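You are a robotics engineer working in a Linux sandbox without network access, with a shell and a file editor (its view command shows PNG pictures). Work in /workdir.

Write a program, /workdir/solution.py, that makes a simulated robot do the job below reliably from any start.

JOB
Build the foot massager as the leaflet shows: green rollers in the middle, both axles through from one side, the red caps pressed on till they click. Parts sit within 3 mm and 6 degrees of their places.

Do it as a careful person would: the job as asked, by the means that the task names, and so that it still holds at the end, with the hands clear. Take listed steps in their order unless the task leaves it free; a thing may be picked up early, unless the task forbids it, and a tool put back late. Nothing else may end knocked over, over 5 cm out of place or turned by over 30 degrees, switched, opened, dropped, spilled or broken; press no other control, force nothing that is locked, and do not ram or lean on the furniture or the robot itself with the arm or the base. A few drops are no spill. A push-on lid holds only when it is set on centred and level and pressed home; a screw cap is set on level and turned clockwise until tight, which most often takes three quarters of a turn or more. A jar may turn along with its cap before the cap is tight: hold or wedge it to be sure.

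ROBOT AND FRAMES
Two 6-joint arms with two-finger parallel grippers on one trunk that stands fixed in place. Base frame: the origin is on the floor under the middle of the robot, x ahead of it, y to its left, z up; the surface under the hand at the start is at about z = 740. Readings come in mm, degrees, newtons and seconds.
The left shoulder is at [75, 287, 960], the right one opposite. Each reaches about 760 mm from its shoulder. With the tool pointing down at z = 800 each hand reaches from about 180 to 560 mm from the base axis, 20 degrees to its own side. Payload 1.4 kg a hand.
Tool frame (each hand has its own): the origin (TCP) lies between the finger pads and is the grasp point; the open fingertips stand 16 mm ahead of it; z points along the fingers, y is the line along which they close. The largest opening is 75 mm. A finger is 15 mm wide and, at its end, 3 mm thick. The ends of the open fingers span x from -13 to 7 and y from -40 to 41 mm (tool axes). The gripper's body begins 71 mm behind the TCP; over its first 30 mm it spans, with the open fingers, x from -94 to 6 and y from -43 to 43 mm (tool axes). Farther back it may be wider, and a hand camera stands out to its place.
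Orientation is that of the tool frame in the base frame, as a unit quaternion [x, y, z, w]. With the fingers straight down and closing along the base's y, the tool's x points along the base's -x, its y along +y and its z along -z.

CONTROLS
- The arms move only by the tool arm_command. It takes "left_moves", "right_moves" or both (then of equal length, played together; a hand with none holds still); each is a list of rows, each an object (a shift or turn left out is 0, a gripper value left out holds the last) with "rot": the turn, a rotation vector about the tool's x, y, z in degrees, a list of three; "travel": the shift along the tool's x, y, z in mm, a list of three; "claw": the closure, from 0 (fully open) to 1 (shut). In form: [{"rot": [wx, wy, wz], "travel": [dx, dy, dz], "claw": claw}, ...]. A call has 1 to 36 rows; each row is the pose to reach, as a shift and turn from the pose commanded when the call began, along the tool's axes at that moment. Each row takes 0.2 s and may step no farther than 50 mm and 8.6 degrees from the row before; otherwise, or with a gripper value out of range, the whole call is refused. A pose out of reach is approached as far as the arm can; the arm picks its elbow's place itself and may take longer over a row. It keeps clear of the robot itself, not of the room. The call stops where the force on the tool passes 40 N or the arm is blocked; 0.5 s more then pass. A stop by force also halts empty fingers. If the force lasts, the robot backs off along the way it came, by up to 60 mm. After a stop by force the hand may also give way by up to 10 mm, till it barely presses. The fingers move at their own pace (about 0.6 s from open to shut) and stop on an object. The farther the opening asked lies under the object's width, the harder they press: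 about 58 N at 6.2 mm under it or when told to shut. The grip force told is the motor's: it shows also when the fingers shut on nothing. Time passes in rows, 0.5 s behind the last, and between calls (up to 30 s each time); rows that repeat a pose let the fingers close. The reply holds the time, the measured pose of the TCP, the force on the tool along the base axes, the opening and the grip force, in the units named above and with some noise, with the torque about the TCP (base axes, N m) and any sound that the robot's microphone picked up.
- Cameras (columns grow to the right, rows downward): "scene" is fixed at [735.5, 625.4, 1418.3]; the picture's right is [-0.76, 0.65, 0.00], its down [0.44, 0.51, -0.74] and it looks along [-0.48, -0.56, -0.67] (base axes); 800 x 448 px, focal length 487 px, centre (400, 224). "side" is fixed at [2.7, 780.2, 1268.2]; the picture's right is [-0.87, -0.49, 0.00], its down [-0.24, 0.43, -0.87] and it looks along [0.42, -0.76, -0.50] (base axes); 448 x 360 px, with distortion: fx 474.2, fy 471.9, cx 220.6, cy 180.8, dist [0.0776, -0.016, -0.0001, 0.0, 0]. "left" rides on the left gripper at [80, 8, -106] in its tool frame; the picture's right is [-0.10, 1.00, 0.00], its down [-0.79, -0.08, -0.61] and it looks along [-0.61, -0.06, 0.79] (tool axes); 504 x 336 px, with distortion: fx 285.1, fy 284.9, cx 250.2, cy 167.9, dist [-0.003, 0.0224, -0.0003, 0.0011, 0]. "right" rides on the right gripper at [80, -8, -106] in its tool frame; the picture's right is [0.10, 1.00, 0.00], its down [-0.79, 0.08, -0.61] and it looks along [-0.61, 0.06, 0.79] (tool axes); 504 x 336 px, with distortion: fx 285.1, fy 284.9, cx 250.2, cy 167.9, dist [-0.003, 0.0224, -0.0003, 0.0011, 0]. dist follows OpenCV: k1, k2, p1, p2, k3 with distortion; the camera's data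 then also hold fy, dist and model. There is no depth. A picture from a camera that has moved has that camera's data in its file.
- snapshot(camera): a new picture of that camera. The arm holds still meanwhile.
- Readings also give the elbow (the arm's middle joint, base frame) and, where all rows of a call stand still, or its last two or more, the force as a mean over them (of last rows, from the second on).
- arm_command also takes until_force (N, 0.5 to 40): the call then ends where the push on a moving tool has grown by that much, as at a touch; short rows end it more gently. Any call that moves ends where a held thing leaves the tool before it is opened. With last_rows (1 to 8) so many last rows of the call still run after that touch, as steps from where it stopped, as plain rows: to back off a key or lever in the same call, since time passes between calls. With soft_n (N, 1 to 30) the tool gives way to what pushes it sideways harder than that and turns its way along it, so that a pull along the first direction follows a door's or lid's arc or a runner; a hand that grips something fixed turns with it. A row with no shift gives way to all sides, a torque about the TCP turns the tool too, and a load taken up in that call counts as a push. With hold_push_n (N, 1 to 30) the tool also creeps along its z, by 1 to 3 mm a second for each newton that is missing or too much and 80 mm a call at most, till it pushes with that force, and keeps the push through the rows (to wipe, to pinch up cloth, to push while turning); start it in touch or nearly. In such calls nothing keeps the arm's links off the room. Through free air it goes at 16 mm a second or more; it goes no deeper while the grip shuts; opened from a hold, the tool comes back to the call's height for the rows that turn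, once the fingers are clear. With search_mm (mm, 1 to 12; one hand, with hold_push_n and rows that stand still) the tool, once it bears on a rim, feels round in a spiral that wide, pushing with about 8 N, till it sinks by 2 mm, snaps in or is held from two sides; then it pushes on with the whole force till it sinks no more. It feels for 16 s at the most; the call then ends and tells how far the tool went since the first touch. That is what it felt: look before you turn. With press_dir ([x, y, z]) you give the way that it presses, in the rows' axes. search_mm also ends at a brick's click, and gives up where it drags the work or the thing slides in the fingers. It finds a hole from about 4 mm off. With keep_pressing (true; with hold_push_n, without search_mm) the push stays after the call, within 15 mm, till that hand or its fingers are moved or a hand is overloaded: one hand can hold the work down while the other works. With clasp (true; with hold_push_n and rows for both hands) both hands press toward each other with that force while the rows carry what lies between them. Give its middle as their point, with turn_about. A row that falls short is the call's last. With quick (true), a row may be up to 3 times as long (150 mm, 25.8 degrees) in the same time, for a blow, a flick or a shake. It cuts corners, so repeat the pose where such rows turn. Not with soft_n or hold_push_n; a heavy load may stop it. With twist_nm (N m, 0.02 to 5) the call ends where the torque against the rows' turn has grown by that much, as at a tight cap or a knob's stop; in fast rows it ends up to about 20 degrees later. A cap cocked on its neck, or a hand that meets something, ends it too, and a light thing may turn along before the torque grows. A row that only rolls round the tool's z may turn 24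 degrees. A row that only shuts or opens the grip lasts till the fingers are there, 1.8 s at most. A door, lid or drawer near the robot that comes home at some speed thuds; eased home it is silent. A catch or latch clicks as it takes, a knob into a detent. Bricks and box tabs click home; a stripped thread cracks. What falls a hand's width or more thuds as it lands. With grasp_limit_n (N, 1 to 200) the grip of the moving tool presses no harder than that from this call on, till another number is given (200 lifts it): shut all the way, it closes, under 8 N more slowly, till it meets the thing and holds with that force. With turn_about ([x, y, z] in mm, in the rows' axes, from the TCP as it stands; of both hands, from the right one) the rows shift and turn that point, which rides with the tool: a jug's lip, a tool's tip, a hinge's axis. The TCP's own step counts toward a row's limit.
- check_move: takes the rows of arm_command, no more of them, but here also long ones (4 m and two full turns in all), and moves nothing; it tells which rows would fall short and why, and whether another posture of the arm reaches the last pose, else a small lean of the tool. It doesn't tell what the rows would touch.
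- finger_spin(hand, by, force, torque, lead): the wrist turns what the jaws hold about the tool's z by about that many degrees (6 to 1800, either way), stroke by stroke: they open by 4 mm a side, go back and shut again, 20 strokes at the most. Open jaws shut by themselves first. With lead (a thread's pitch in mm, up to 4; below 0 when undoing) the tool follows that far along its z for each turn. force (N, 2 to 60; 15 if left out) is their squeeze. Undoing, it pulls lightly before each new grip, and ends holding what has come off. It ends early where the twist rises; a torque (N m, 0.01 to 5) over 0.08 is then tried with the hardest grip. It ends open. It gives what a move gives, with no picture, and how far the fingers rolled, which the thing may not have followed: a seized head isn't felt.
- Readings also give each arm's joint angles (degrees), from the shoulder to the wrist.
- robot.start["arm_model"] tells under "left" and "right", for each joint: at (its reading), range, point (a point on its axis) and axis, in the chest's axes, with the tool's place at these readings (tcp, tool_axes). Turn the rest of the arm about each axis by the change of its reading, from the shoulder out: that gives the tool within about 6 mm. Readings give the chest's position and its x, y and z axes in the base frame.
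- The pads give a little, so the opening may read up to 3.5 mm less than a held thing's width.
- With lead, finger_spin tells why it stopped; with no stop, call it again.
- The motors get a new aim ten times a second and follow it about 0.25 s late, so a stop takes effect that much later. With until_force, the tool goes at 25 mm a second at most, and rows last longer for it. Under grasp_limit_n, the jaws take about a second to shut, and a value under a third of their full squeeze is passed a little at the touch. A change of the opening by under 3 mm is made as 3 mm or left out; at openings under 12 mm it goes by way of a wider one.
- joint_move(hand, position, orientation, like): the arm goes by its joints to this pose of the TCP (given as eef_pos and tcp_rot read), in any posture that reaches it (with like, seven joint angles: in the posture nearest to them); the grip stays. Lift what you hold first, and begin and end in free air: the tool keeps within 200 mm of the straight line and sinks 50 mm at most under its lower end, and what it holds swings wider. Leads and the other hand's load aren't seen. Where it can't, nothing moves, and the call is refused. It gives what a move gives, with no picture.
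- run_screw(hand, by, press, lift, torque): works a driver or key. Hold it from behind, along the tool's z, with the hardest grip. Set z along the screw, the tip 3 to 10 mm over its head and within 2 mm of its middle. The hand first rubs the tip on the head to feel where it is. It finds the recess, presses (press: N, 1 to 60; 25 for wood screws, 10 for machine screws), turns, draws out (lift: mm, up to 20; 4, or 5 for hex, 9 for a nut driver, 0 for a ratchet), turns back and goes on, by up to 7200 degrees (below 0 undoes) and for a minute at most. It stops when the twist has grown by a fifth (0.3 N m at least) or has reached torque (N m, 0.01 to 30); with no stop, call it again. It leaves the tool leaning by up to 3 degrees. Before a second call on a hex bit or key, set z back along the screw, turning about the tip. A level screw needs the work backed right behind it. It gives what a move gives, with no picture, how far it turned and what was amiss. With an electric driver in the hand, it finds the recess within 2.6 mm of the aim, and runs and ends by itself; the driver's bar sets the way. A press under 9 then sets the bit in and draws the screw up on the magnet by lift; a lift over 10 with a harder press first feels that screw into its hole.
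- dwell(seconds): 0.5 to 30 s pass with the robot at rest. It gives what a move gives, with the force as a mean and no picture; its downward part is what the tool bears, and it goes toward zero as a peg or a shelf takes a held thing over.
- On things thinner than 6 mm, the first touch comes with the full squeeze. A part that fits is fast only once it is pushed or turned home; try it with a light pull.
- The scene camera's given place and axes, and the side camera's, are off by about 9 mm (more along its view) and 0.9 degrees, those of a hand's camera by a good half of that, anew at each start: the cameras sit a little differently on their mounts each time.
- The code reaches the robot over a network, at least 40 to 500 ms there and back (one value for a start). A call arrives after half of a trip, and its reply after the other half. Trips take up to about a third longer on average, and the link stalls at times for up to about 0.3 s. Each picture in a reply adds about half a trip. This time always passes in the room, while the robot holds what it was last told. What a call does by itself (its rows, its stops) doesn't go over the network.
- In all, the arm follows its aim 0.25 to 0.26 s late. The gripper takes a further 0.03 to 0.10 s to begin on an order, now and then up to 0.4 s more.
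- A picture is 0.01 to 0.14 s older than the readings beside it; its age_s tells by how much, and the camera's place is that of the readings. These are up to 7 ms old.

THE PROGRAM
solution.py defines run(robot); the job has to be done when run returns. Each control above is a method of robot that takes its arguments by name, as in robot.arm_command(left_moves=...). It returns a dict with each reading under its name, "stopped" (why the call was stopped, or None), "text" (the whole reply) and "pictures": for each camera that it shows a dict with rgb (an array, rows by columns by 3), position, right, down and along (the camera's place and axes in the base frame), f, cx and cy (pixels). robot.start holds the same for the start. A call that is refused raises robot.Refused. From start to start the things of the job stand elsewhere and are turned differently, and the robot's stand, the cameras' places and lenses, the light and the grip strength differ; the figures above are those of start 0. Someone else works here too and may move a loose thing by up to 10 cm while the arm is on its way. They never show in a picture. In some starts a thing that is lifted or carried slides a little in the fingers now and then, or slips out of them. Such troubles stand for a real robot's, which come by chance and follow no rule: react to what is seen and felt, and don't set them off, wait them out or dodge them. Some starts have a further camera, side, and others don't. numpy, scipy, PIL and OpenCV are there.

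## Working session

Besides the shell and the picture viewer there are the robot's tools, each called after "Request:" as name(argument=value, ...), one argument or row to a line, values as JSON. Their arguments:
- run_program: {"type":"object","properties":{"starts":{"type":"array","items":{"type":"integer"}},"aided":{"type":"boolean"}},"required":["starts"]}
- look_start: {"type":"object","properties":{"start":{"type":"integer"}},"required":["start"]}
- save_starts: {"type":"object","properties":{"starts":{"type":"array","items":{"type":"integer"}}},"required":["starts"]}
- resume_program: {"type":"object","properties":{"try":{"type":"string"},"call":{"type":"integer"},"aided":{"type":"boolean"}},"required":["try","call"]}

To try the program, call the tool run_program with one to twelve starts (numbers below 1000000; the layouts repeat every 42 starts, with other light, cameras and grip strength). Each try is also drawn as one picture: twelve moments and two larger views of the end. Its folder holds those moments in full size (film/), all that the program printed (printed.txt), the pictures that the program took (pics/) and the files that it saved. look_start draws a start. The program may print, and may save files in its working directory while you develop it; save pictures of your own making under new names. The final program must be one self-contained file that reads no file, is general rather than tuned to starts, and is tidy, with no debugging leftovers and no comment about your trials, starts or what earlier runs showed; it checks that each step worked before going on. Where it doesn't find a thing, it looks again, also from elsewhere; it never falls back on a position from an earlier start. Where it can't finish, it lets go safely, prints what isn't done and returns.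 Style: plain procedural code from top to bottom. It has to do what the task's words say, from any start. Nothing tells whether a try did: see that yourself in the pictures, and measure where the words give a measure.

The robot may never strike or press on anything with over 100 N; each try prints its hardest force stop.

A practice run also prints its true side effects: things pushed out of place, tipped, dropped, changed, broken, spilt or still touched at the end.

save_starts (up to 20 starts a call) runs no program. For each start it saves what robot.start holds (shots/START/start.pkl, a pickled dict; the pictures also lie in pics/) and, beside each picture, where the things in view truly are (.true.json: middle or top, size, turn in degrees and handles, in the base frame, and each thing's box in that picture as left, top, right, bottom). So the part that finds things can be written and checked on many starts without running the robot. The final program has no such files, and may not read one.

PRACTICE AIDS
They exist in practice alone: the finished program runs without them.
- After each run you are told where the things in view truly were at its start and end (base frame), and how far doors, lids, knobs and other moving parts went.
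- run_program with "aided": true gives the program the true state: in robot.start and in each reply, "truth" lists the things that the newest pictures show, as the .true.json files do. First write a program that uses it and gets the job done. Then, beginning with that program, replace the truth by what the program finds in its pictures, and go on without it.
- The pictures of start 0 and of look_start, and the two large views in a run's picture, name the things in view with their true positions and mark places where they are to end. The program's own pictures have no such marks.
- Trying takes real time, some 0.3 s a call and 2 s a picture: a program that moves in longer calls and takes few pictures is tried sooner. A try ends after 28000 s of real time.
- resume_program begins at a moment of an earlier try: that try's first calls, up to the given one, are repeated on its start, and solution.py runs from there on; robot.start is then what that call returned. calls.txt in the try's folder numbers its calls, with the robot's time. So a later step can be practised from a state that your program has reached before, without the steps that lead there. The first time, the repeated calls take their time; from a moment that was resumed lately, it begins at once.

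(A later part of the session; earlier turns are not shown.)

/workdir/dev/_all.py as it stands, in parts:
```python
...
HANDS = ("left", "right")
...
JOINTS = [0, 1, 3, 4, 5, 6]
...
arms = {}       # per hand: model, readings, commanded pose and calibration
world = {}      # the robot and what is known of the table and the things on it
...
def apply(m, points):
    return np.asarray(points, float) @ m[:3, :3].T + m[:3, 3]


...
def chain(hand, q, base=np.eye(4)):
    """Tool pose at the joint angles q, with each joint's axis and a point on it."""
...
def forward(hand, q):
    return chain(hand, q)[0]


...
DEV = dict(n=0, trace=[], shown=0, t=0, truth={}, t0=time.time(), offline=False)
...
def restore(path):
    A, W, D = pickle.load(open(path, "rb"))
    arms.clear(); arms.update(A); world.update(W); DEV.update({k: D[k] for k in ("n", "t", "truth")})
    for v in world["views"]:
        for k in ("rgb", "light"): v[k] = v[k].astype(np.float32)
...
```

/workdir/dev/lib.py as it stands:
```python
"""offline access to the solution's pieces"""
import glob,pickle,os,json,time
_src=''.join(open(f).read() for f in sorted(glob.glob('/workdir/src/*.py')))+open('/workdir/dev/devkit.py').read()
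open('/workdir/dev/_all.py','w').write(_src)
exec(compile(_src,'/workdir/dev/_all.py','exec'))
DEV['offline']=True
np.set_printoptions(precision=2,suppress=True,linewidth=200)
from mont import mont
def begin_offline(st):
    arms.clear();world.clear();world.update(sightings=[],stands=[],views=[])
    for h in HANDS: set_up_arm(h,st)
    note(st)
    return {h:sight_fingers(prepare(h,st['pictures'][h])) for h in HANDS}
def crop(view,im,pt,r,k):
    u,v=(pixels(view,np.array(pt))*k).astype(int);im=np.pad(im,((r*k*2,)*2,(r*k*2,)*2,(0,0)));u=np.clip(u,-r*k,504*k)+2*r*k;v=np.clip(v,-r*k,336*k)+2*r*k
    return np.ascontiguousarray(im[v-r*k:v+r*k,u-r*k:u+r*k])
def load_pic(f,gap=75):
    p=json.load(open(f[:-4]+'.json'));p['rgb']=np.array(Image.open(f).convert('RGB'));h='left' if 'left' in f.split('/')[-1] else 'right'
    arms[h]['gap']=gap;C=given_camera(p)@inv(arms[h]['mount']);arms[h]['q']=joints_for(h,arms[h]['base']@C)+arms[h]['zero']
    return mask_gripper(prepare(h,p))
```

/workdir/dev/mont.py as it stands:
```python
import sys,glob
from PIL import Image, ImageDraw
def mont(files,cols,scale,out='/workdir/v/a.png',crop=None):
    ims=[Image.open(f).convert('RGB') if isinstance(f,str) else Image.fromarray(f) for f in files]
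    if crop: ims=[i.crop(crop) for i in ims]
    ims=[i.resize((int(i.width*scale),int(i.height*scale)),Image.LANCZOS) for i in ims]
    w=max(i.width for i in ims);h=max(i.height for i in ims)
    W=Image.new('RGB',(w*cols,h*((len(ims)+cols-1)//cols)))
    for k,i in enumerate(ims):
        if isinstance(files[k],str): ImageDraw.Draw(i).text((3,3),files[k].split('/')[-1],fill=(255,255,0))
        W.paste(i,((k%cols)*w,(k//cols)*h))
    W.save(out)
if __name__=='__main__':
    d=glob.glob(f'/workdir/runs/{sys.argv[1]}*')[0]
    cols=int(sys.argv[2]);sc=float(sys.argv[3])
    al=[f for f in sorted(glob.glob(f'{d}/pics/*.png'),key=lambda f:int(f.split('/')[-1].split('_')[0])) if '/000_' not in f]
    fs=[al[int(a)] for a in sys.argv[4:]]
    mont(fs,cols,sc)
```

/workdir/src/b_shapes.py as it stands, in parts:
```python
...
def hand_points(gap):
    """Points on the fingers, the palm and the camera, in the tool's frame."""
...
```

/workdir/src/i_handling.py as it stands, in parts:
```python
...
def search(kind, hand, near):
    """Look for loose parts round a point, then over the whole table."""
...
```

View /workdir/v/a.png

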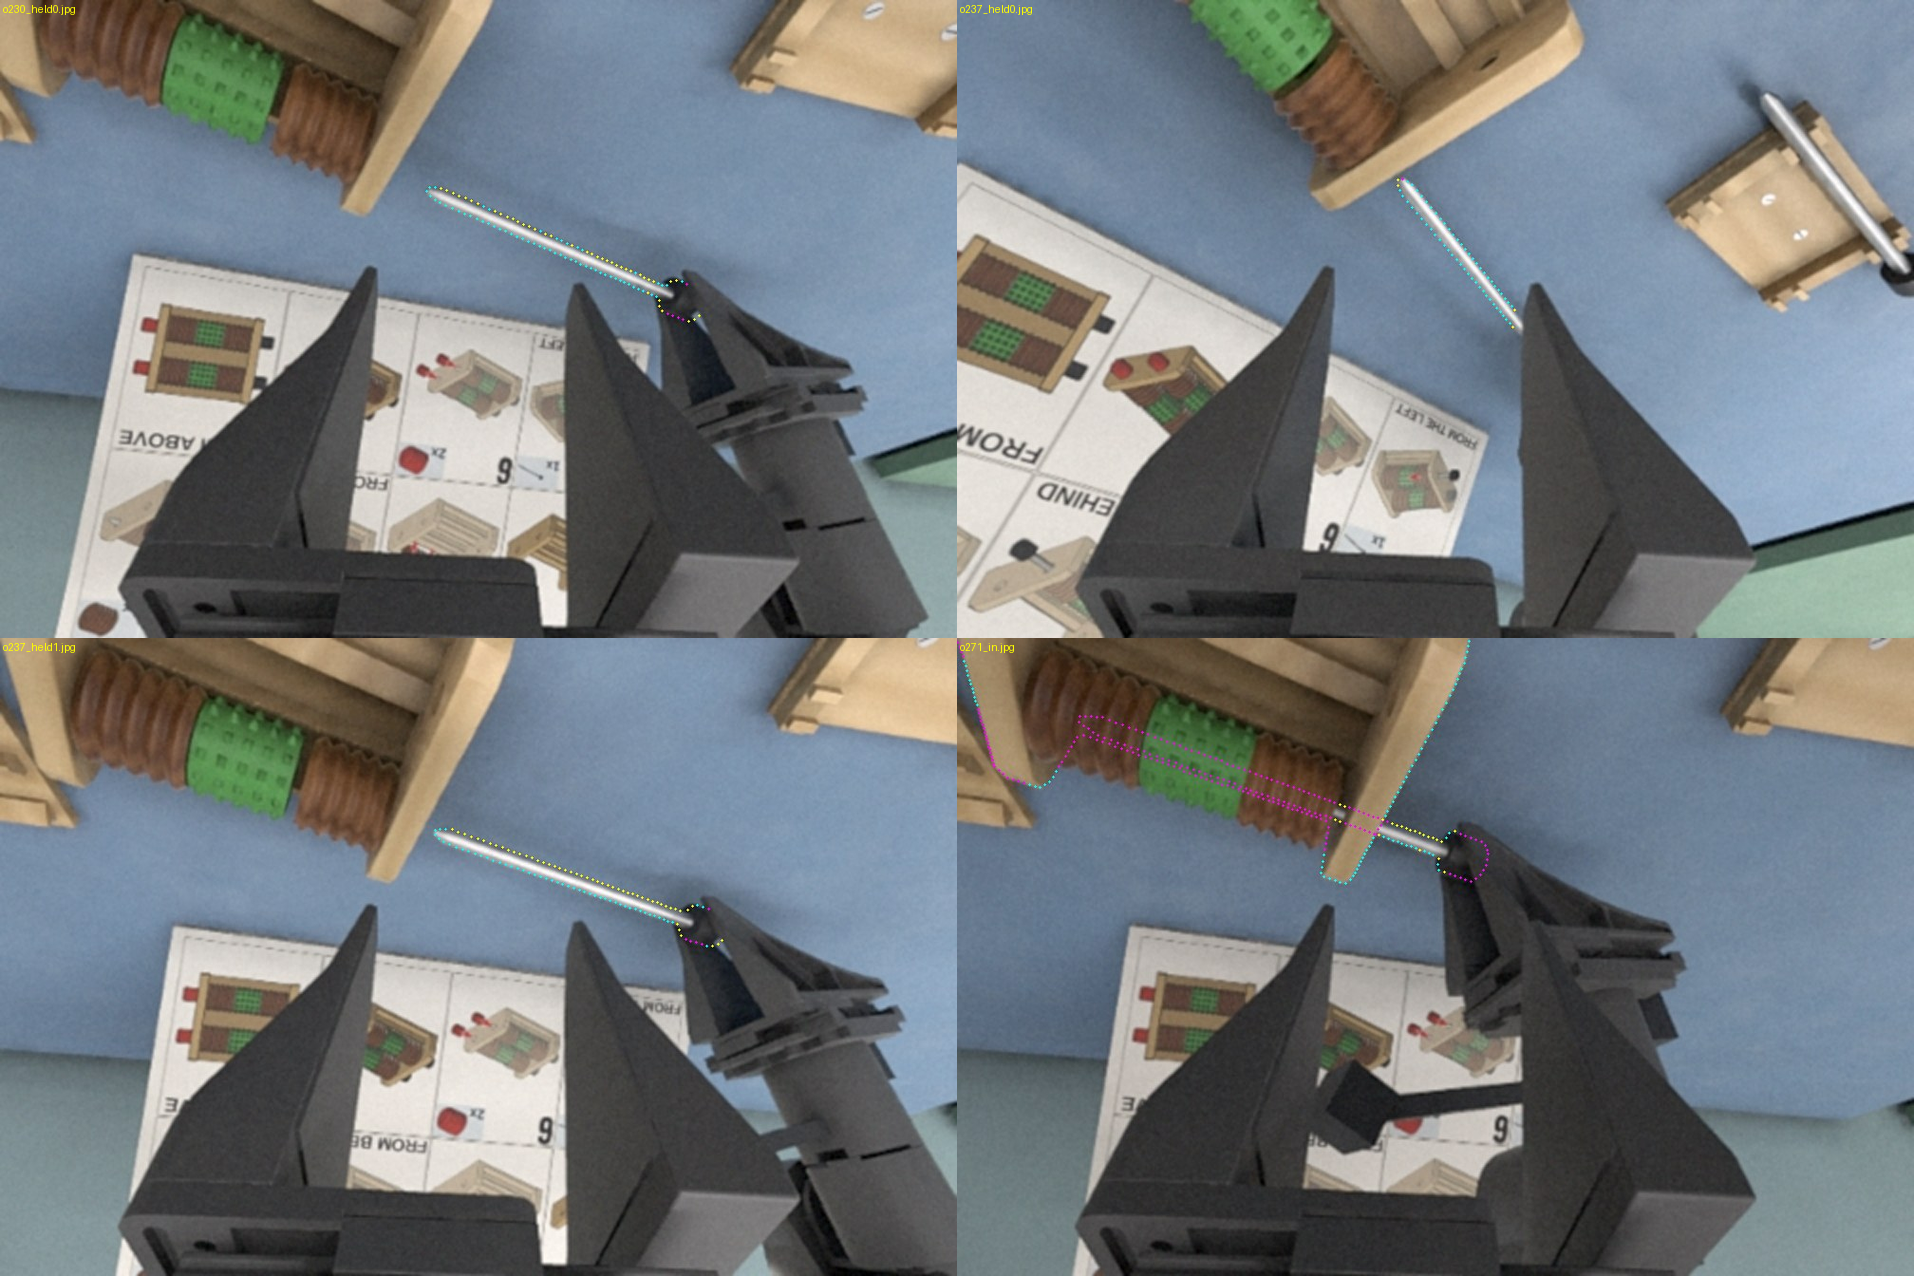

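```bash
cd /workdir; python3 tab.py | cut -c1-230; cat tab.py
```

```text
0 F [([426.0, 309.0, 767.0], 79.0)] ax [(254, 271), (308, 271)] cap [(291, -271), (291, -211)] G [(351, -170), (426, -310)] L [([659.0, 95.0], -93.0)] True 
1 F [([559.0, 242.0, 767.0], 47.0)] ax [(304, 221), (358, 221)] cap [(341, -321), (341, -261)] G [(401, -220), (476, -360)] L [([657.0, -132.0], -94.0)] True 
2 F [([285.0, -29.0, 767.0], 35.0)] ax [(253, 271), (307, 271)] cap [(291, -271), (291, -211)] G [(351, -170), (426, -310)] L [([598.0, 3.0], -95.0)] True 
3 F [([488.0, 35.0, 767.0], 18.0)] ax [(354, 321), (408, 321)] cap [(391, -221), (391, -120)] G [(451, -120), (526, -260)] L [] True 
4 F [([476.0, -39.0, 767.0], 142.0)] ax [(353, 221), (407, 221)] cap [(391, -321), (391, -261)] G [(451, -220), (526, -360)] L [] True 
5 F [([421.0, 209.0, 767.0], -85.0)] ax [(304, 421), (358, 421)] cap [(341, -121), (341, -61)] G [(401, -20), (476, -160)] L [([668.0, 219.0], -96.0)] True 
6 F [([483.0, 37.0, 767.0], -29.0)] ax [(304, 321), (358, 321)] cap [(341, -221), (341, -161)] G [(401, -120), (476, -260)] L [] True 
7 F [([487.0, 57.0, 767.0], -81.0)] ax [(354, 321), (408, 321)] cap [(391, -161), (396, -265)] G [(451, -120), (526, -260)] L [] True 
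8 F [([468.0, 174.0, 767.0], 7.0)] ax [(304, 221), (358, 221)] cap [(333, -219), (341, -321)] G [(401, -220), (476, -360)] L [] True 
9 F [([391.0, 137.0, 767.0], 77.0)] ax [(304, 371), (358, 371)] cap [(341, -111), (351, -213)] G [(401, -70), (476, -210)] L [([651.0, 202.0], -88.0)] True 
10 F [([487.0, -1.0, 767.0], -104.0)] ax [(404, 221), (458, 221)] cap [(441, -321), (441, -261)] G [(501, -220), (576, -360)] L [] True 
11 F [([490.0, -38.0, 767.0], 168.0)] ax [(404, 221), (458, 221)] cap [(441, -321), (441, -261)] G [(501, -220), (576, -360)] L [] True 
12 F [([500.0, 104.0, 767.0], 27.0)] ax [(404, 321), (458, 321)] cap [(441, -221), (441, -161)] G [(501, -120), (576, -260)] L [] True 
13 F [([522.0, 98.0, 767.0], 90.0)] ax [(404, 321), (458, 321)] cap [(441, -221), (441, -161)] G [(501, -120), (576, -260)] L [] True 
14 F [([480.0, 1.0, 767.0], 72.0)] ax [(404, 221), (458, 221)] cap [(438, -363), (441, -261)] G [(501, -220), (576, -360)] L [] True 
15 F [([355.0, 111.0, 767.0], -147.0)] ax [(304, 321), (358, 321)] cap [(334, -113), (341, -221)] G [(401, -120), (476, -260)] L [([707.0, 198.0], -78.0)] True 
16 F [([516.0, 52.0, 767.0], -157.0)] ax [(404, 271), (458, 271)] cap [(441, -271), (441, -211)] G [(501, -170), (576, -310)] L [] True 
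17 F [([483.0, 278.0, 767.0], -22.0)] ax [(304, 421), (358, 421)] cap [(341, -121), (341, -61)] G [(401, -20), (476, -160)] L [([760.0, 180.0], -82.0)] True 
18 F [([447.0, 35.0, 767.0], 31.0)] ax [(304, 271), (358, 271)] cap [(341, -271), (341, -211)] G [(401, -170), (476, -310)] L [] True 
19 F [([428.0, -11.0, 767.0], 125.0)] ax [(304, 221), (358, 221)] cap [(341, -321), (341, -261)] G [(401, -220), (476, -360)] L [] True 
20 F [([490.0, 105.0, 767.0], -136.0)] ax [(454, 321), (508, 321)] cap [(491, -221), (491, -161)] G [(551, -120), (626, -260)] L [] True 
21 F [([428.0, 59.0, 767.0], -17.0)] ax [(304, 271), (358, 271)] cap [(331, -165), (341, -211)] G [(401, -170), (476, -310)] L [] True 
22 F [([479.0, 127.0, 767.0], -12.0)] ax [(404, 421), (458, 421)] cap [(441, -121), (441, -61)] G [(501, -20), (576, -160)] L [] True 
23 F [([528.0, -15.0, 767.0], 88.0)] ax [(404, 271), (458, 271)] cap [(441, -271), (441, -211)] G [(501, -170), (576, -310)] L [] True 
24 F [([463.0, 63.0, 767.0], 85.0)] ax [(254, 371), (308, 371)] cap [(291, -171), (291, -111)] G [(351, -70), (426, -210)] L [([684.0, 199.0], -94.0)] True 
25 F [([427.0, 30.0, 767.0], 95.0)] ax [(303, 221), (357, 221)] cap [(341, -321), (341, -261)] G [(401, -220), (476, -360)] L [] True 
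26 F [([358.0, 176.0, 767.0], 168.0)] ax [(254, 371), (308, 371)] cap [(291, -171), (291, -111)] G [(351, -70), (426, -210)] L [([662.0, 70.0], -100.0)] True 
27 F [([364.0, 99.0, 767.0], -8.0)] ax [(254, 321), (308, 321)] cap [(291, -221), (291, -161)] G [(351, -120), (426, -260)] L [([639.0, 205.0], -100.0)] True 
28 F [([485.0, 46.0, 767.0], -100.0)] ax [(304, 271), (358, 271)] cap [(332, -312), (341, -211)] G [(401, -170), (476, -310)] L [] True 
29 F [([462.0, 154.0, 767.0], 54.0)] ax [(353, 371), (407, 371)] cap [(385, -211), (391, -111)] G [(451, -70), (526, -210)] L [] True 
30 F [([601.0, 170.0, 767.0], 41.0)] ax [(404, 221), (458, 221)] cap [(441, -321), (441, -261)] G [(501, -220), (576, -360)] L [] True 
31 F [([549.0, 67.0, 767.0], -12.0)] ax [(354, 371), (408, 371)] cap [(391, -171), (391, -111)] G [(451, -70), (526, -210)] L [] True 
32 F [([373.0, 86.0, 767.0], 167.0)] ax [(304, 371), (358, 371)] cap [(341, -111), (349, -63)] G [(401, -70), (476, -210)] L [([644.0, 201.0], -88.0)] True 
33 F [([376.0, 42.0, 767.0], 157.0)] ax [(354, 271), (408, 271)] cap [(391, -271), (391, -211)] G [(451, -170), (526, -310)] L [] True 
34 F [([324.0, -5.0, 767.0], 20.0)] ax [(253, 221), (307, 221)] cap [(291, -321), (291, -261)] G [(351, -220), (426, -360)] L [] True 
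35 F [([507.0, 43.0, 767.0], -140.0)] ax [(404, 271), (458, 271)] cap [(441, -271), (441, -211)] G [(501, -170), (576, -310)] L [] True 
36 F [([508.0, 194.0, 767.0], -165.0)] ax [(304, 321), (358, 321)] cap [(341, -221), (341, -161)] G [(401, -120), (476, -260)] L [] True 
37 F [([524.0, 300.0, 767.0], -82.0)] ax [(304, 371), (358, 371)] cap [(341, -171), (341, -111)] G [(401, -70), (476, -210)] L [([744.0, 168.0], -96.0)] True 
38 F [([537.0, 250.0, 767.0], -5.0)] ax [(353, 371), (407, 371)] cap [(391, -171), (391, -111)] G [(451, -70), (526, -210)] L [([755.0, 251.0], -94.0)] True 
39 F [([310.0, -7.0, 767.0], 162.0)] ax [(304, 271), (358, 271)] cap [(341, -271), (341, -211)] G [(401, -170), (476, -310)] L [] True 
40 F [([468.0, 292.0, 767.0], 87.0)] ax [(303, 371), (357, 371)] cap [(341, -171), (341, -111)] G [(401, -70), (476, -210)] L [([688.0, 242.0], -98.0)] True 
41 F [([557.0, -14.0, 767.0], -112.0)] ax [(404, 271), (458, 271)] cap [(441, -271), (441, -211)] G [(501, -170), (576, -310)] L [] True 
42 F [([426.0, 309.0, 767.0], 79.0)] ax [(254, 271), (308, 271)] cap [(291, -271), (291, -211)] G [(351, -170), (426, -310)] L [([659.0, 95.0], -93.0)] True 
43 F [([559.0, 242.0, 767.0], 47.0)] ax [(304, 221), (358, 221)] cap [(341, -321), (341, -261)] G [(401, -220), (476, -360)] L [([657.0, -132.0], -94.0)] True 
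44 F [([285.0, -29.0, 767.0], 35.0)] ax [(254, 271), (308, 271)] cap [(291, -271), (291, -211)] G [(351, -170), (426, -310)] L [([598.0, 3.0], -95.0)] True 
import json,glob,pickle
for s in range(45):
    T={}
    for f in glob.glob(f'shots/{s}/pics/*.true.json'):
        for t in json.load(open(f))['things']:
            T[(t['name'],tuple(t['centre']))]=t
    d=pickle.load(open(f'shots/{s}/start.pkl','rb'))
    g=lambda n:sorted([tuple(int(x) for x in t['centre'][:2]) for (k,c),t in T.items() if k==n])
    fr=[t for (k,c),t in T.items() if k=='massager frame']
    lf=[t for (k,c),t in T.items() if k=='leaflet']
    print(s,'F',[(t['centre'],t['yaw']) for t in fr],'ax',g('steel axle'),'cap',g('axle cap'),'G',g('studded roller'),'L',[(t['centre'][:2],t['yaw']) for t in lf],'side' in d['pictures'], set(t['name'] for t in T.values())-{'massager frame','leaflet','steel axle','axle cap','studded roller','ribbed roller'} or '')
```

```bash
cd /workdir/dev; cat > t40.py <<'E'
from lib import *
restore('/workdir/runs/019_start0/state_axle1.pkl')
import re
T=open('/workdir/runs/019_start0/texts.txt').read().split('--- ')
def q_of(n,h):
    t=[x for x in T if x.startswith(f'{n}\n')][0]
    return np.array(eval(re.search(h+r'_joint angles: (\[.*\])',t).group(1)))[JOINTS]
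def sep():
    clouds=[]
    for each in HANDS:
        now,_,joints=chain(each,arms[each]['q'])
        bones=np.linspace(joints[2:5],[joints[3],joints[4],apply(now,(0,0,-100))],6).reshape(-1,3)
        points=apply(now,hand_points(75))
        clouds.append(np.vstack([np.insert(bones,3,35,axis=1),np.insert(points,3,0,axis=1)]))
    a,b=clouds[0][:,None],clouds[1]
    D=norm(a[...,:3]-b[:,:3],axis=2)-a[...,3]-b[:,3]
    i,j=np.unravel_index(D.argmin(),D.shape)
    return D.min(),apply(inv(forward('left',arms['left']['q'])),clouds[0][i,:3]),clouds[0][i,3],apply(inv(forward('right',arms['right']['q'])),clouds[1][j,:3]),clouds[1][j,3]
for n in (270,273,274,275,277):
    for h in HANDS: arms[h]['q']=q_of(n,h)
    print(n,sep())
print([x for x in T if x.startswith('275\n')][0])
print(world['frame'])
E
python3 t40.py
```

```text
270 (np.float64(7.115535704430419), array([ 108.,   32., -135.]), np.float64(0.0), array([-39.74, -37.5 , -22.  ]), np.float64(0.0))
273 (np.float64(6.3213971251652), array([ 108.,   32., -135.]), np.float64(0.0), array([-39.74, -49.29, -22.  ]), np.float64(0.0))
274 (np.float64(5.367531751488444), array([ 108.,   32., -135.]), np.float64(0.0), array([-39.74, -49.29, -22.  ]), np.float64(0.0))
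275 (np.float64(5.367531751488444), array([ 108.,   32., -135.]), np.float64(0.0), array([-39.74, -49.29, -22.  ]), np.float64(0.0))
277 (np.float64(5.6866801903044255), array([ 108.,   32., -135.]), np.float64(0.0), array([-39.74, -49.29, -22.  ]), np.float64(0.0))
275
t: 454.7
left_eef_pos: [393.8, 83.1, 784.3]
left_tcp_rot: [-0.561, 0.812, -0.111, -0.116]
left_force: [2.9, 2.1, -0.2]
left_wrist_torque: [0.03, 0.05, 0.01]
left_finger_gap: 20.7
left_finger_force: 58.5
left_joint angles: [19.3, 38.9, 0.0, 105.3, 33.3, 71.6, 89.0]
left_elbow: [235.0, 238.1, 1166.1]
left hand out of reach, approached as far as the arm can: row 1 (row 1: the arm would meet the other arm; short by 6.0 mm and 1.0 degrees)
right_eef_pos: [308.2, 86.0, 909.2]
right_tcp_rot: [-0.04, 0.98, 0.009, 0.193]
right_force: [1.0, 2.2, 0.2]
right_wrist_torque: [-0.01, 0.05, 0.03]
right_finger_gap: 53.0
right_finger_force: 0.1
right_joint angles: [59.5, 36.4, 0.0, 72.1, 58.1, 107.9, 52.7]
right_elbow: [150.0, -147.8, 1173.2]
left joints allow a turn about the tool's z of: [10.0, 0.0]
chest position: [0.0, -0.1, 959.8]
chest axes: [[1.0, 0.0, 0.0], [0.0, 1.0, 0.0], [0.0, 0.0, 1.0]]

[[ -0.27   0.96   0.   329.42]
 [ -0.96  -0.27   0.    -1.17]
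 [  0.     0.     1.   740.  ]
 [  0.     0.     0.     1.  ]]
```

```bash
cd /workdir; ./lg 019 | head -60; python3 -c "
import sys; sys.path.insert(0,'dev')
from mont import mont
d='runs/019_start0/'
mont([d+f for f in ['o162_look0.jpg','o162_look1.jpg','o175_held0.jpg','o211_seated.jpg']],2,0.95)"
```

```text
/workdir/runs/019_start0/
[91 198s] close look brown 133 0.84 2 [-1.3 -8.  -0.7  0.  -0.2  0.6]
[94 202s]    settle right [5.5 1.6 1.1]
[96 204s]    settle right [7.  0.7]
[99 208s]    settle right [4.1 2.4]
[100 209s]    settle right [2.4 1. ]
[101 210s] shut right 43.00
[104 216s] frame seen right 111 1.00 [ 1.5  0.1 -0.6  0.1 -0.5 -0.1]
[106 219s] held seen 0 1 61 0.90 1 [-0.6 -0.1  1.8  0.   0.7 -0.1]
[106 219s] frame seen right 163 1.00 [-1.1 -0.2 -1.   0.1  0.2 -0.1]
[108 221s]    settle right [2.1 0.9 0.8]
[113 227s]    settle right [3.1 2.2]
[119 233s]    settle right [9.5 4.4 3.1 3.1]
[119 233s] laid 0 0 [-42.5  32.1  34.2]
[123 242s] frame seen right 200 1.00 [-0.9  0.3  0.7 -0.4 -0.4  0.3]
[123 242s]    seated brown [-43.  33.] 31 1.00 [ 1.5  0.6 -0.1  0.  -0.  -0.2]
[123 242s] TRUTH frame [335.0, -6.0, 767.0] 254.0 ribb[-41.7  32.8  33. ]
[128 251s] close look brown 146 0.90 2 [-2.1 -6.9 -0.7 -0.   0.4  0.1]
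[133 258s] shut right 43.20
[136 264s] frame seen right 115 1.00 [ 1.4 -0.5 -0.5 -0.  -0.5 -0. ]
[138 268s] held seen 0 1 59 0.86 1 [-1.5 -0.  -0.4  0.   0.8 -0. ]
[138 268s] frame seen right 221 1.00 [-0.7 -0.5 -0.3  0.  -0.1  0. ]
[142 272s]    settle right [3.6 2.  2.2 1.  0.4]
[144 274s]    settle right [4.8 1.7]
[153 284s]    settle right [10.6  2.5  1.9  1.6]
[153 284s] laid 0 0 [44.5 32.6 35.7]
[157 293s] frame seen right 187 1.00 [ 0.5 -0.1  0.1 -0.4 -0.6  0. ]
[157 293s]    seated brown [-43.  33.] 32 1.00 [-0.   0.8 -0.1  0.  -0.   0.1]
[157 293s]    seated brown [41.8 33. ] 26 1.00 [-0.3  0.6 -0.1 -0.  -0.  -0.7]
[157 293s] TRUTH frame [335.0, -6.0, 767.0] 254.0 ribb[-41.7  32.8  33. ] ribb[41.6 32.7 33. ]
[162 302s] close look green 159 0.97 2 [ 1.4 -7.  -1.8  0.  -0.5  1. ]
[169 310s]    settle right [4.  3.5 1.6 1.6]
[170 312s] shut right 43.00
[173 317s] frame seen right 117 1.00 [ 0.8 -0.  -0.6  0.1 -0.5 -0.1]
[175 321s] held seen 0 1 85 0.84 1 [ 2.7  0.1 -0.4 -0.   2.1 -0. ]
[175 321s] frame seen right 150 0.99 [-1.3 -0.3 -0.8  0.5  0.2 -0.1]
[177 323s]    settle right [1.9 2.7 0.6]
[179 325s]    settle right [3.5 0.3]
[182 328s]    settle right [3.8 3.7 3.6]
[182 328s] creep held up 1 7 [0.9 1.2 3.2]
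[186 333s]    settle right [1.9 2.7 1.1 0.5]
[188 335s]    settle right [3.6 2.5]
[191 338s]    settle right [4.  4.  3.8]
[191 338s] creep held up 1 7 [1.3 1.3 3.3]
[198 346s]    settle right [6.7 1.4 1.5 1.1 0.9 1.  0.5]
[200 348s]    settle right [4.2 1.3]
[207 356s]    settle right [5.1 0.7]
[207 356s] laid 0 -2.50 [-2.5 32.7 34.4]
[211 364s] frame seen right 177 0.98 [-0.1  0.2  0.3 -0.  -0.3 -0. ]
[211 364s]    seated brown [-44.3  33. ] 30 1.00 [ 1.3  0.5 -0.1  0.  -0.   0.4]
[211 364s]    seated brown [43.9 33. ] 25 1.00 [-2.2  0.5 -0.   0.  -0.  -0.8]
[211 364s]    seated green [ 1.9 33. ] 55 0.98 [-1.9  1.6 -0.1  0.   0.  -0.2]
[211 364s] TRUTH frame [335.0, -6.0, 767.0] 254.0 ribb[-41.7  32.8  33. ] ribb[41.6 32.7 33. ] stud[ 2.  32.8 33. ]
[217 378s] close look axle 274 0.88 2 [ 0.3 -1.8 -0.3  0.   1.1  0.2]
[222 385s] shut left 20.70
[226 395s] frame seen left 129 0.97 [-1.1 -0.8 -0.6 -0.2 -0.2 -0.1]
[230 407s] frame seen right 63 0.95 [-0.3  1.6  0.6 -0.2 -0.5 -0.1]
[230 407s] held seen 0 1 48 0.46 0 [ 0.2  1.3  0.4 -0.  -0.1  0.2]
[230 407s] held seen 4 1 54 0.51 0 [-0.9  1.3  2.   0.   1.5  1. ]
[230 407s] held seen -4 1 51 0.49 0 [ 1.   1.2  0.3  0.  -0.8 -0.4]
```

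View /workdir/v/a.png

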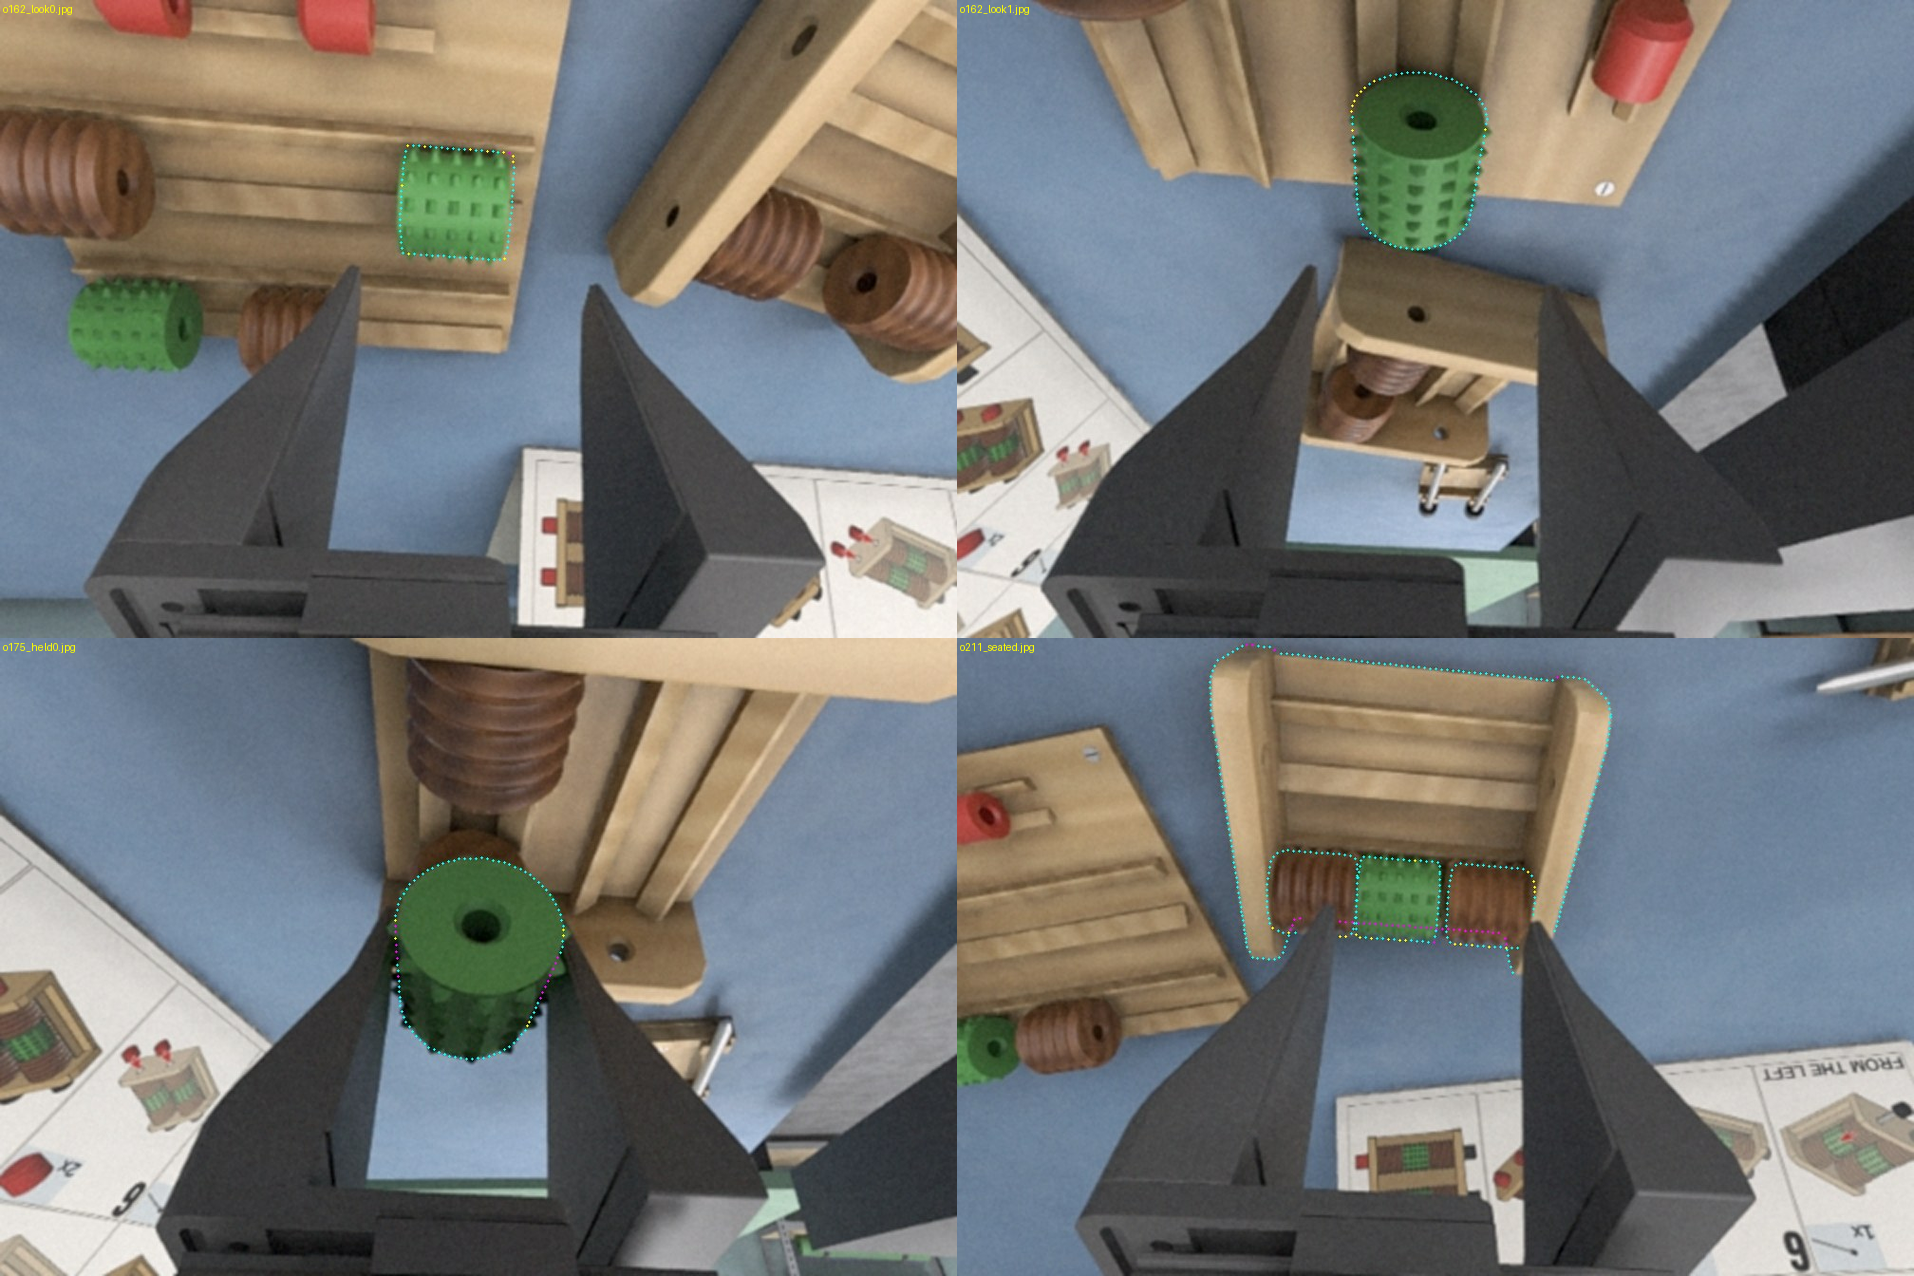

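```bash
cd /workdir/dev; ls ../runs/019_start0/pics | head -70 | tr '\n' ' '; cat > t41.py <<'E'
from lib import *
restore('/workdir/runs/019_start0/state_axle1.pkl')
P=sorted(glob.glob('/workdir/runs/019_start0/pics/*.png'))
print(sorted(DEV['truth']))
print(DEV['truth'][175])
E
python3 t41.py; head -30 ../runs/019_start0/calls.txt | cut -c1-150
```

```text
109_right.json 109_right.png 114_right.json 114_right.png 116_right.json 116_right.png 131_right.json 131_right.png 133_right.json 133_right.png 152_right.json 152_right.png 155_right.json 155_right.png 157_right.json 157_right.png 166_right.json 166_right.png 168_right.json 168_right.png 189_right.json 189_right.png 192_right.json 192_right.png 195_right.json 195_right.png 206_right.json 206_right.png 209_right.json 209_right.png 247_right.json 247_right.png 251_left.json 251_left.png 254_left.json 254_left.png 263_left.json 263_left.png 268_right.json 268_right.png 273_right.json 273_right.png 275_right.json 275_right.png 286_right.json 286_right.png 298_right.json 298_right.png 306_right.json 306_right.png 311_right.json 311_right.png 316_right.json 316_right.png 318_right.json 318_right.png [0, 1, 2, 3, 4, 5, 6, 7, 8, 9, 10, 11, 12, 13, 14, 15, 16, 17, 18, 19, 20, 21, 22, 23, 24, 25, 26, 27, 28, 29, 30, 31, 32, 33, 34, 35, 36, 37, 38, 39, 40, 41, 42, 43, 44, 45, 46, 47, 48, 49, 50, 51, 52, 53, 54, 55, 56, 57, 58, 59, 60, 61, 62, 63, 64, 65, 66, 67, 68, 69, 70, 71, 72, 73, 74, 75, 76, 77, 78, 79, 80, 81, 82, 83, 84, 85, 86, 87, 88, 89, 90, 91, 92, 93, 94, 95, 96, 97, 98, 99, 100, 101, 102, 103, 104, 105, 106, 107, 108, 109, 110, 111, 112, 113, 114, 115, 116, 117, 118, 119, 120, 121, 122, 123, 124, 125, 126, 127, 128, 129, 130, 131, 132, 133, 134, 135, 136, 137, 138, 139, 140, 141, 142, 143, 144, 145, 146, 147, 148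, 149, 150, 151, 152, 153, 154, 155, 156, 157, 158, 159, 160, 161, 162, 163, 164, 165, 166, 167, 168, 169, 170, 171, 172, 173, 174, 175, 176, 177, 178, 179, 180, 181, 182, 183, 184, 185, 186, 187, 188, 189, 190, 191, 192, 193, 194, 195, 196, 197, 198, 199, 200, 201, 202, 203, 204, 205, 206, 207, 208, 209, 210, 211, 212, 213, 214, 215, 216, 217, 218, 219, 220, 221, 222, 223, 224, 225, 226, 227, 228, 229, 230, 231, 232, 233, 234, 235, 236, 237, 238, 239, 240, 241, 242, 243, 244, 245, 246, 247, 248, 249, 250, 251, 252, 253, 254, 255, 256, 257, 258, 259, 260, 261, 262, 263, 264, 265, 266, 267, 268, 269, 270, 271, 272, 273, 274, 275, 276, 277, 278, 279, 280]
[{'name': 'massager frame', 'centre': [335.0, -6.0, 767.0], 'size': [152.0, 140.0, 54.0], 'yaw': 74.0, 'tilt': 0, 'foot_top_z': [740.0, 794.0]}, {'name': 'ribbed roller', 'centre': [378.0, 25.0, 773.0], 'size': [44.0, 44.0, 39.0], 'yaw': -16.0, 'tilt': 90, 'foot_top_z': [751.0, 796.0]}, {'name': 'studded roller', 'centre': [426.0, -310.0, 772.0], 'size': [44.0, 44.0, 39.0], 'yaw': -96.0, 'tilt': 90, 'foot_top_z': [750.0, 794.0]}, {'name': 'ribbed roller', 'centre': [355.0, -55.0, 773.0], 'size': [44.0, 44.0, 39.0], 'yaw': -16.0, 'tilt': 90, 'foot_top_z': [751.0, 796.0]}, {'name': 'ribbed roller', 'centre': [351.0, -310.0, 772.0], 'size': [44.0, 44.0, 39.0], 'yaw': -158.0, 'tilt': 90, 'foot_top_z': [750.0, 794.0]}, {'name': 'studded roller', 'centre': [366.0, -18.0, 828.0], 'size': [44.0, 44.0, 39.0], 'yaw': -31.0, 'tilt': 89, 'foot_top_z': [804.0, 852.0]}, {'name': 'ribbed roller', 'centre': [426.0, -240.0, 772.0], 'size': [44.0, 44.0, 39.0], 'yaw': -96.0, 'tilt': 90, 'foot_top_z': [750.0, 794.0]}, {'name': 'steel axle', 'centre': [254.0, 271.0, 760.0], 'size': [22.0, 22.0, 188.0], 'yaw': 0.0, 'tilt': 90, 'foot_top_z': [747.0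, 773.0]}, {'name': 'steel axle', 'centre': [308.0, 271.0, 760.0], 'size': [22.0, 22.0, 188.0], 'yaw': 0.0, 'tilt': 90, 'foot_top_z': [747.0, 773.0]}, {'name': 'axle cap', 'centre': [291.0, -211.0, 761.0], 'size': [22.0, 22.0, 21.0], 'yaw': 90.0, 'tilt': 90, 'foot_top_z': [750.0, 772.0]}, {'name': 'axle cap', 'centre': [291.0, -271.0, 761.0], 'size': [22.0, 22.0, 21.0], 'yaw': 90.0, 'tilt': 90, 'foot_top_z': [750.0, 772.0]}, {'name': 'leaflet', 'centre': [659.0, 95.0, 873.0], 'size': [420.0, 193.0, 265.0], 'yaw': -93.0, 'tilt': 0, 'foot_top_z': [740.0, 1005.0]}]
1 2.7 s arm_command
2 6.4 s arm_command
3 6.5 s snapshot
4 10.0 s arm_command
5 10.2 s snapshot
6 12.9 s arm_command
7 13.1 s snapshot
8 15.8 s arm_command
9 16.0 s snapshot
10 17.9 s arm_command
11 18.0 s snapshot
12 21.0 s arm_command
13 21.1 s snapshot
14 24.5 s arm_command
15 26.1 s arm_command
16 26.3 s snapshot
17 29.2 s arm_command
18 29.4 s snapshot
19 31.3 s arm_command
20 31.4 s snapshot
21 34.4 s arm_command
22 34.5 s snapshot
23 36.4 s arm_command
24 36.5 s snapshot
25 39.6 s arm_command
26 39.8 s snapshot
27 50.8 s arm_command
28 50.9 s snapshot
29 55.7 s arm_command
30 55.8 s snapshot
```

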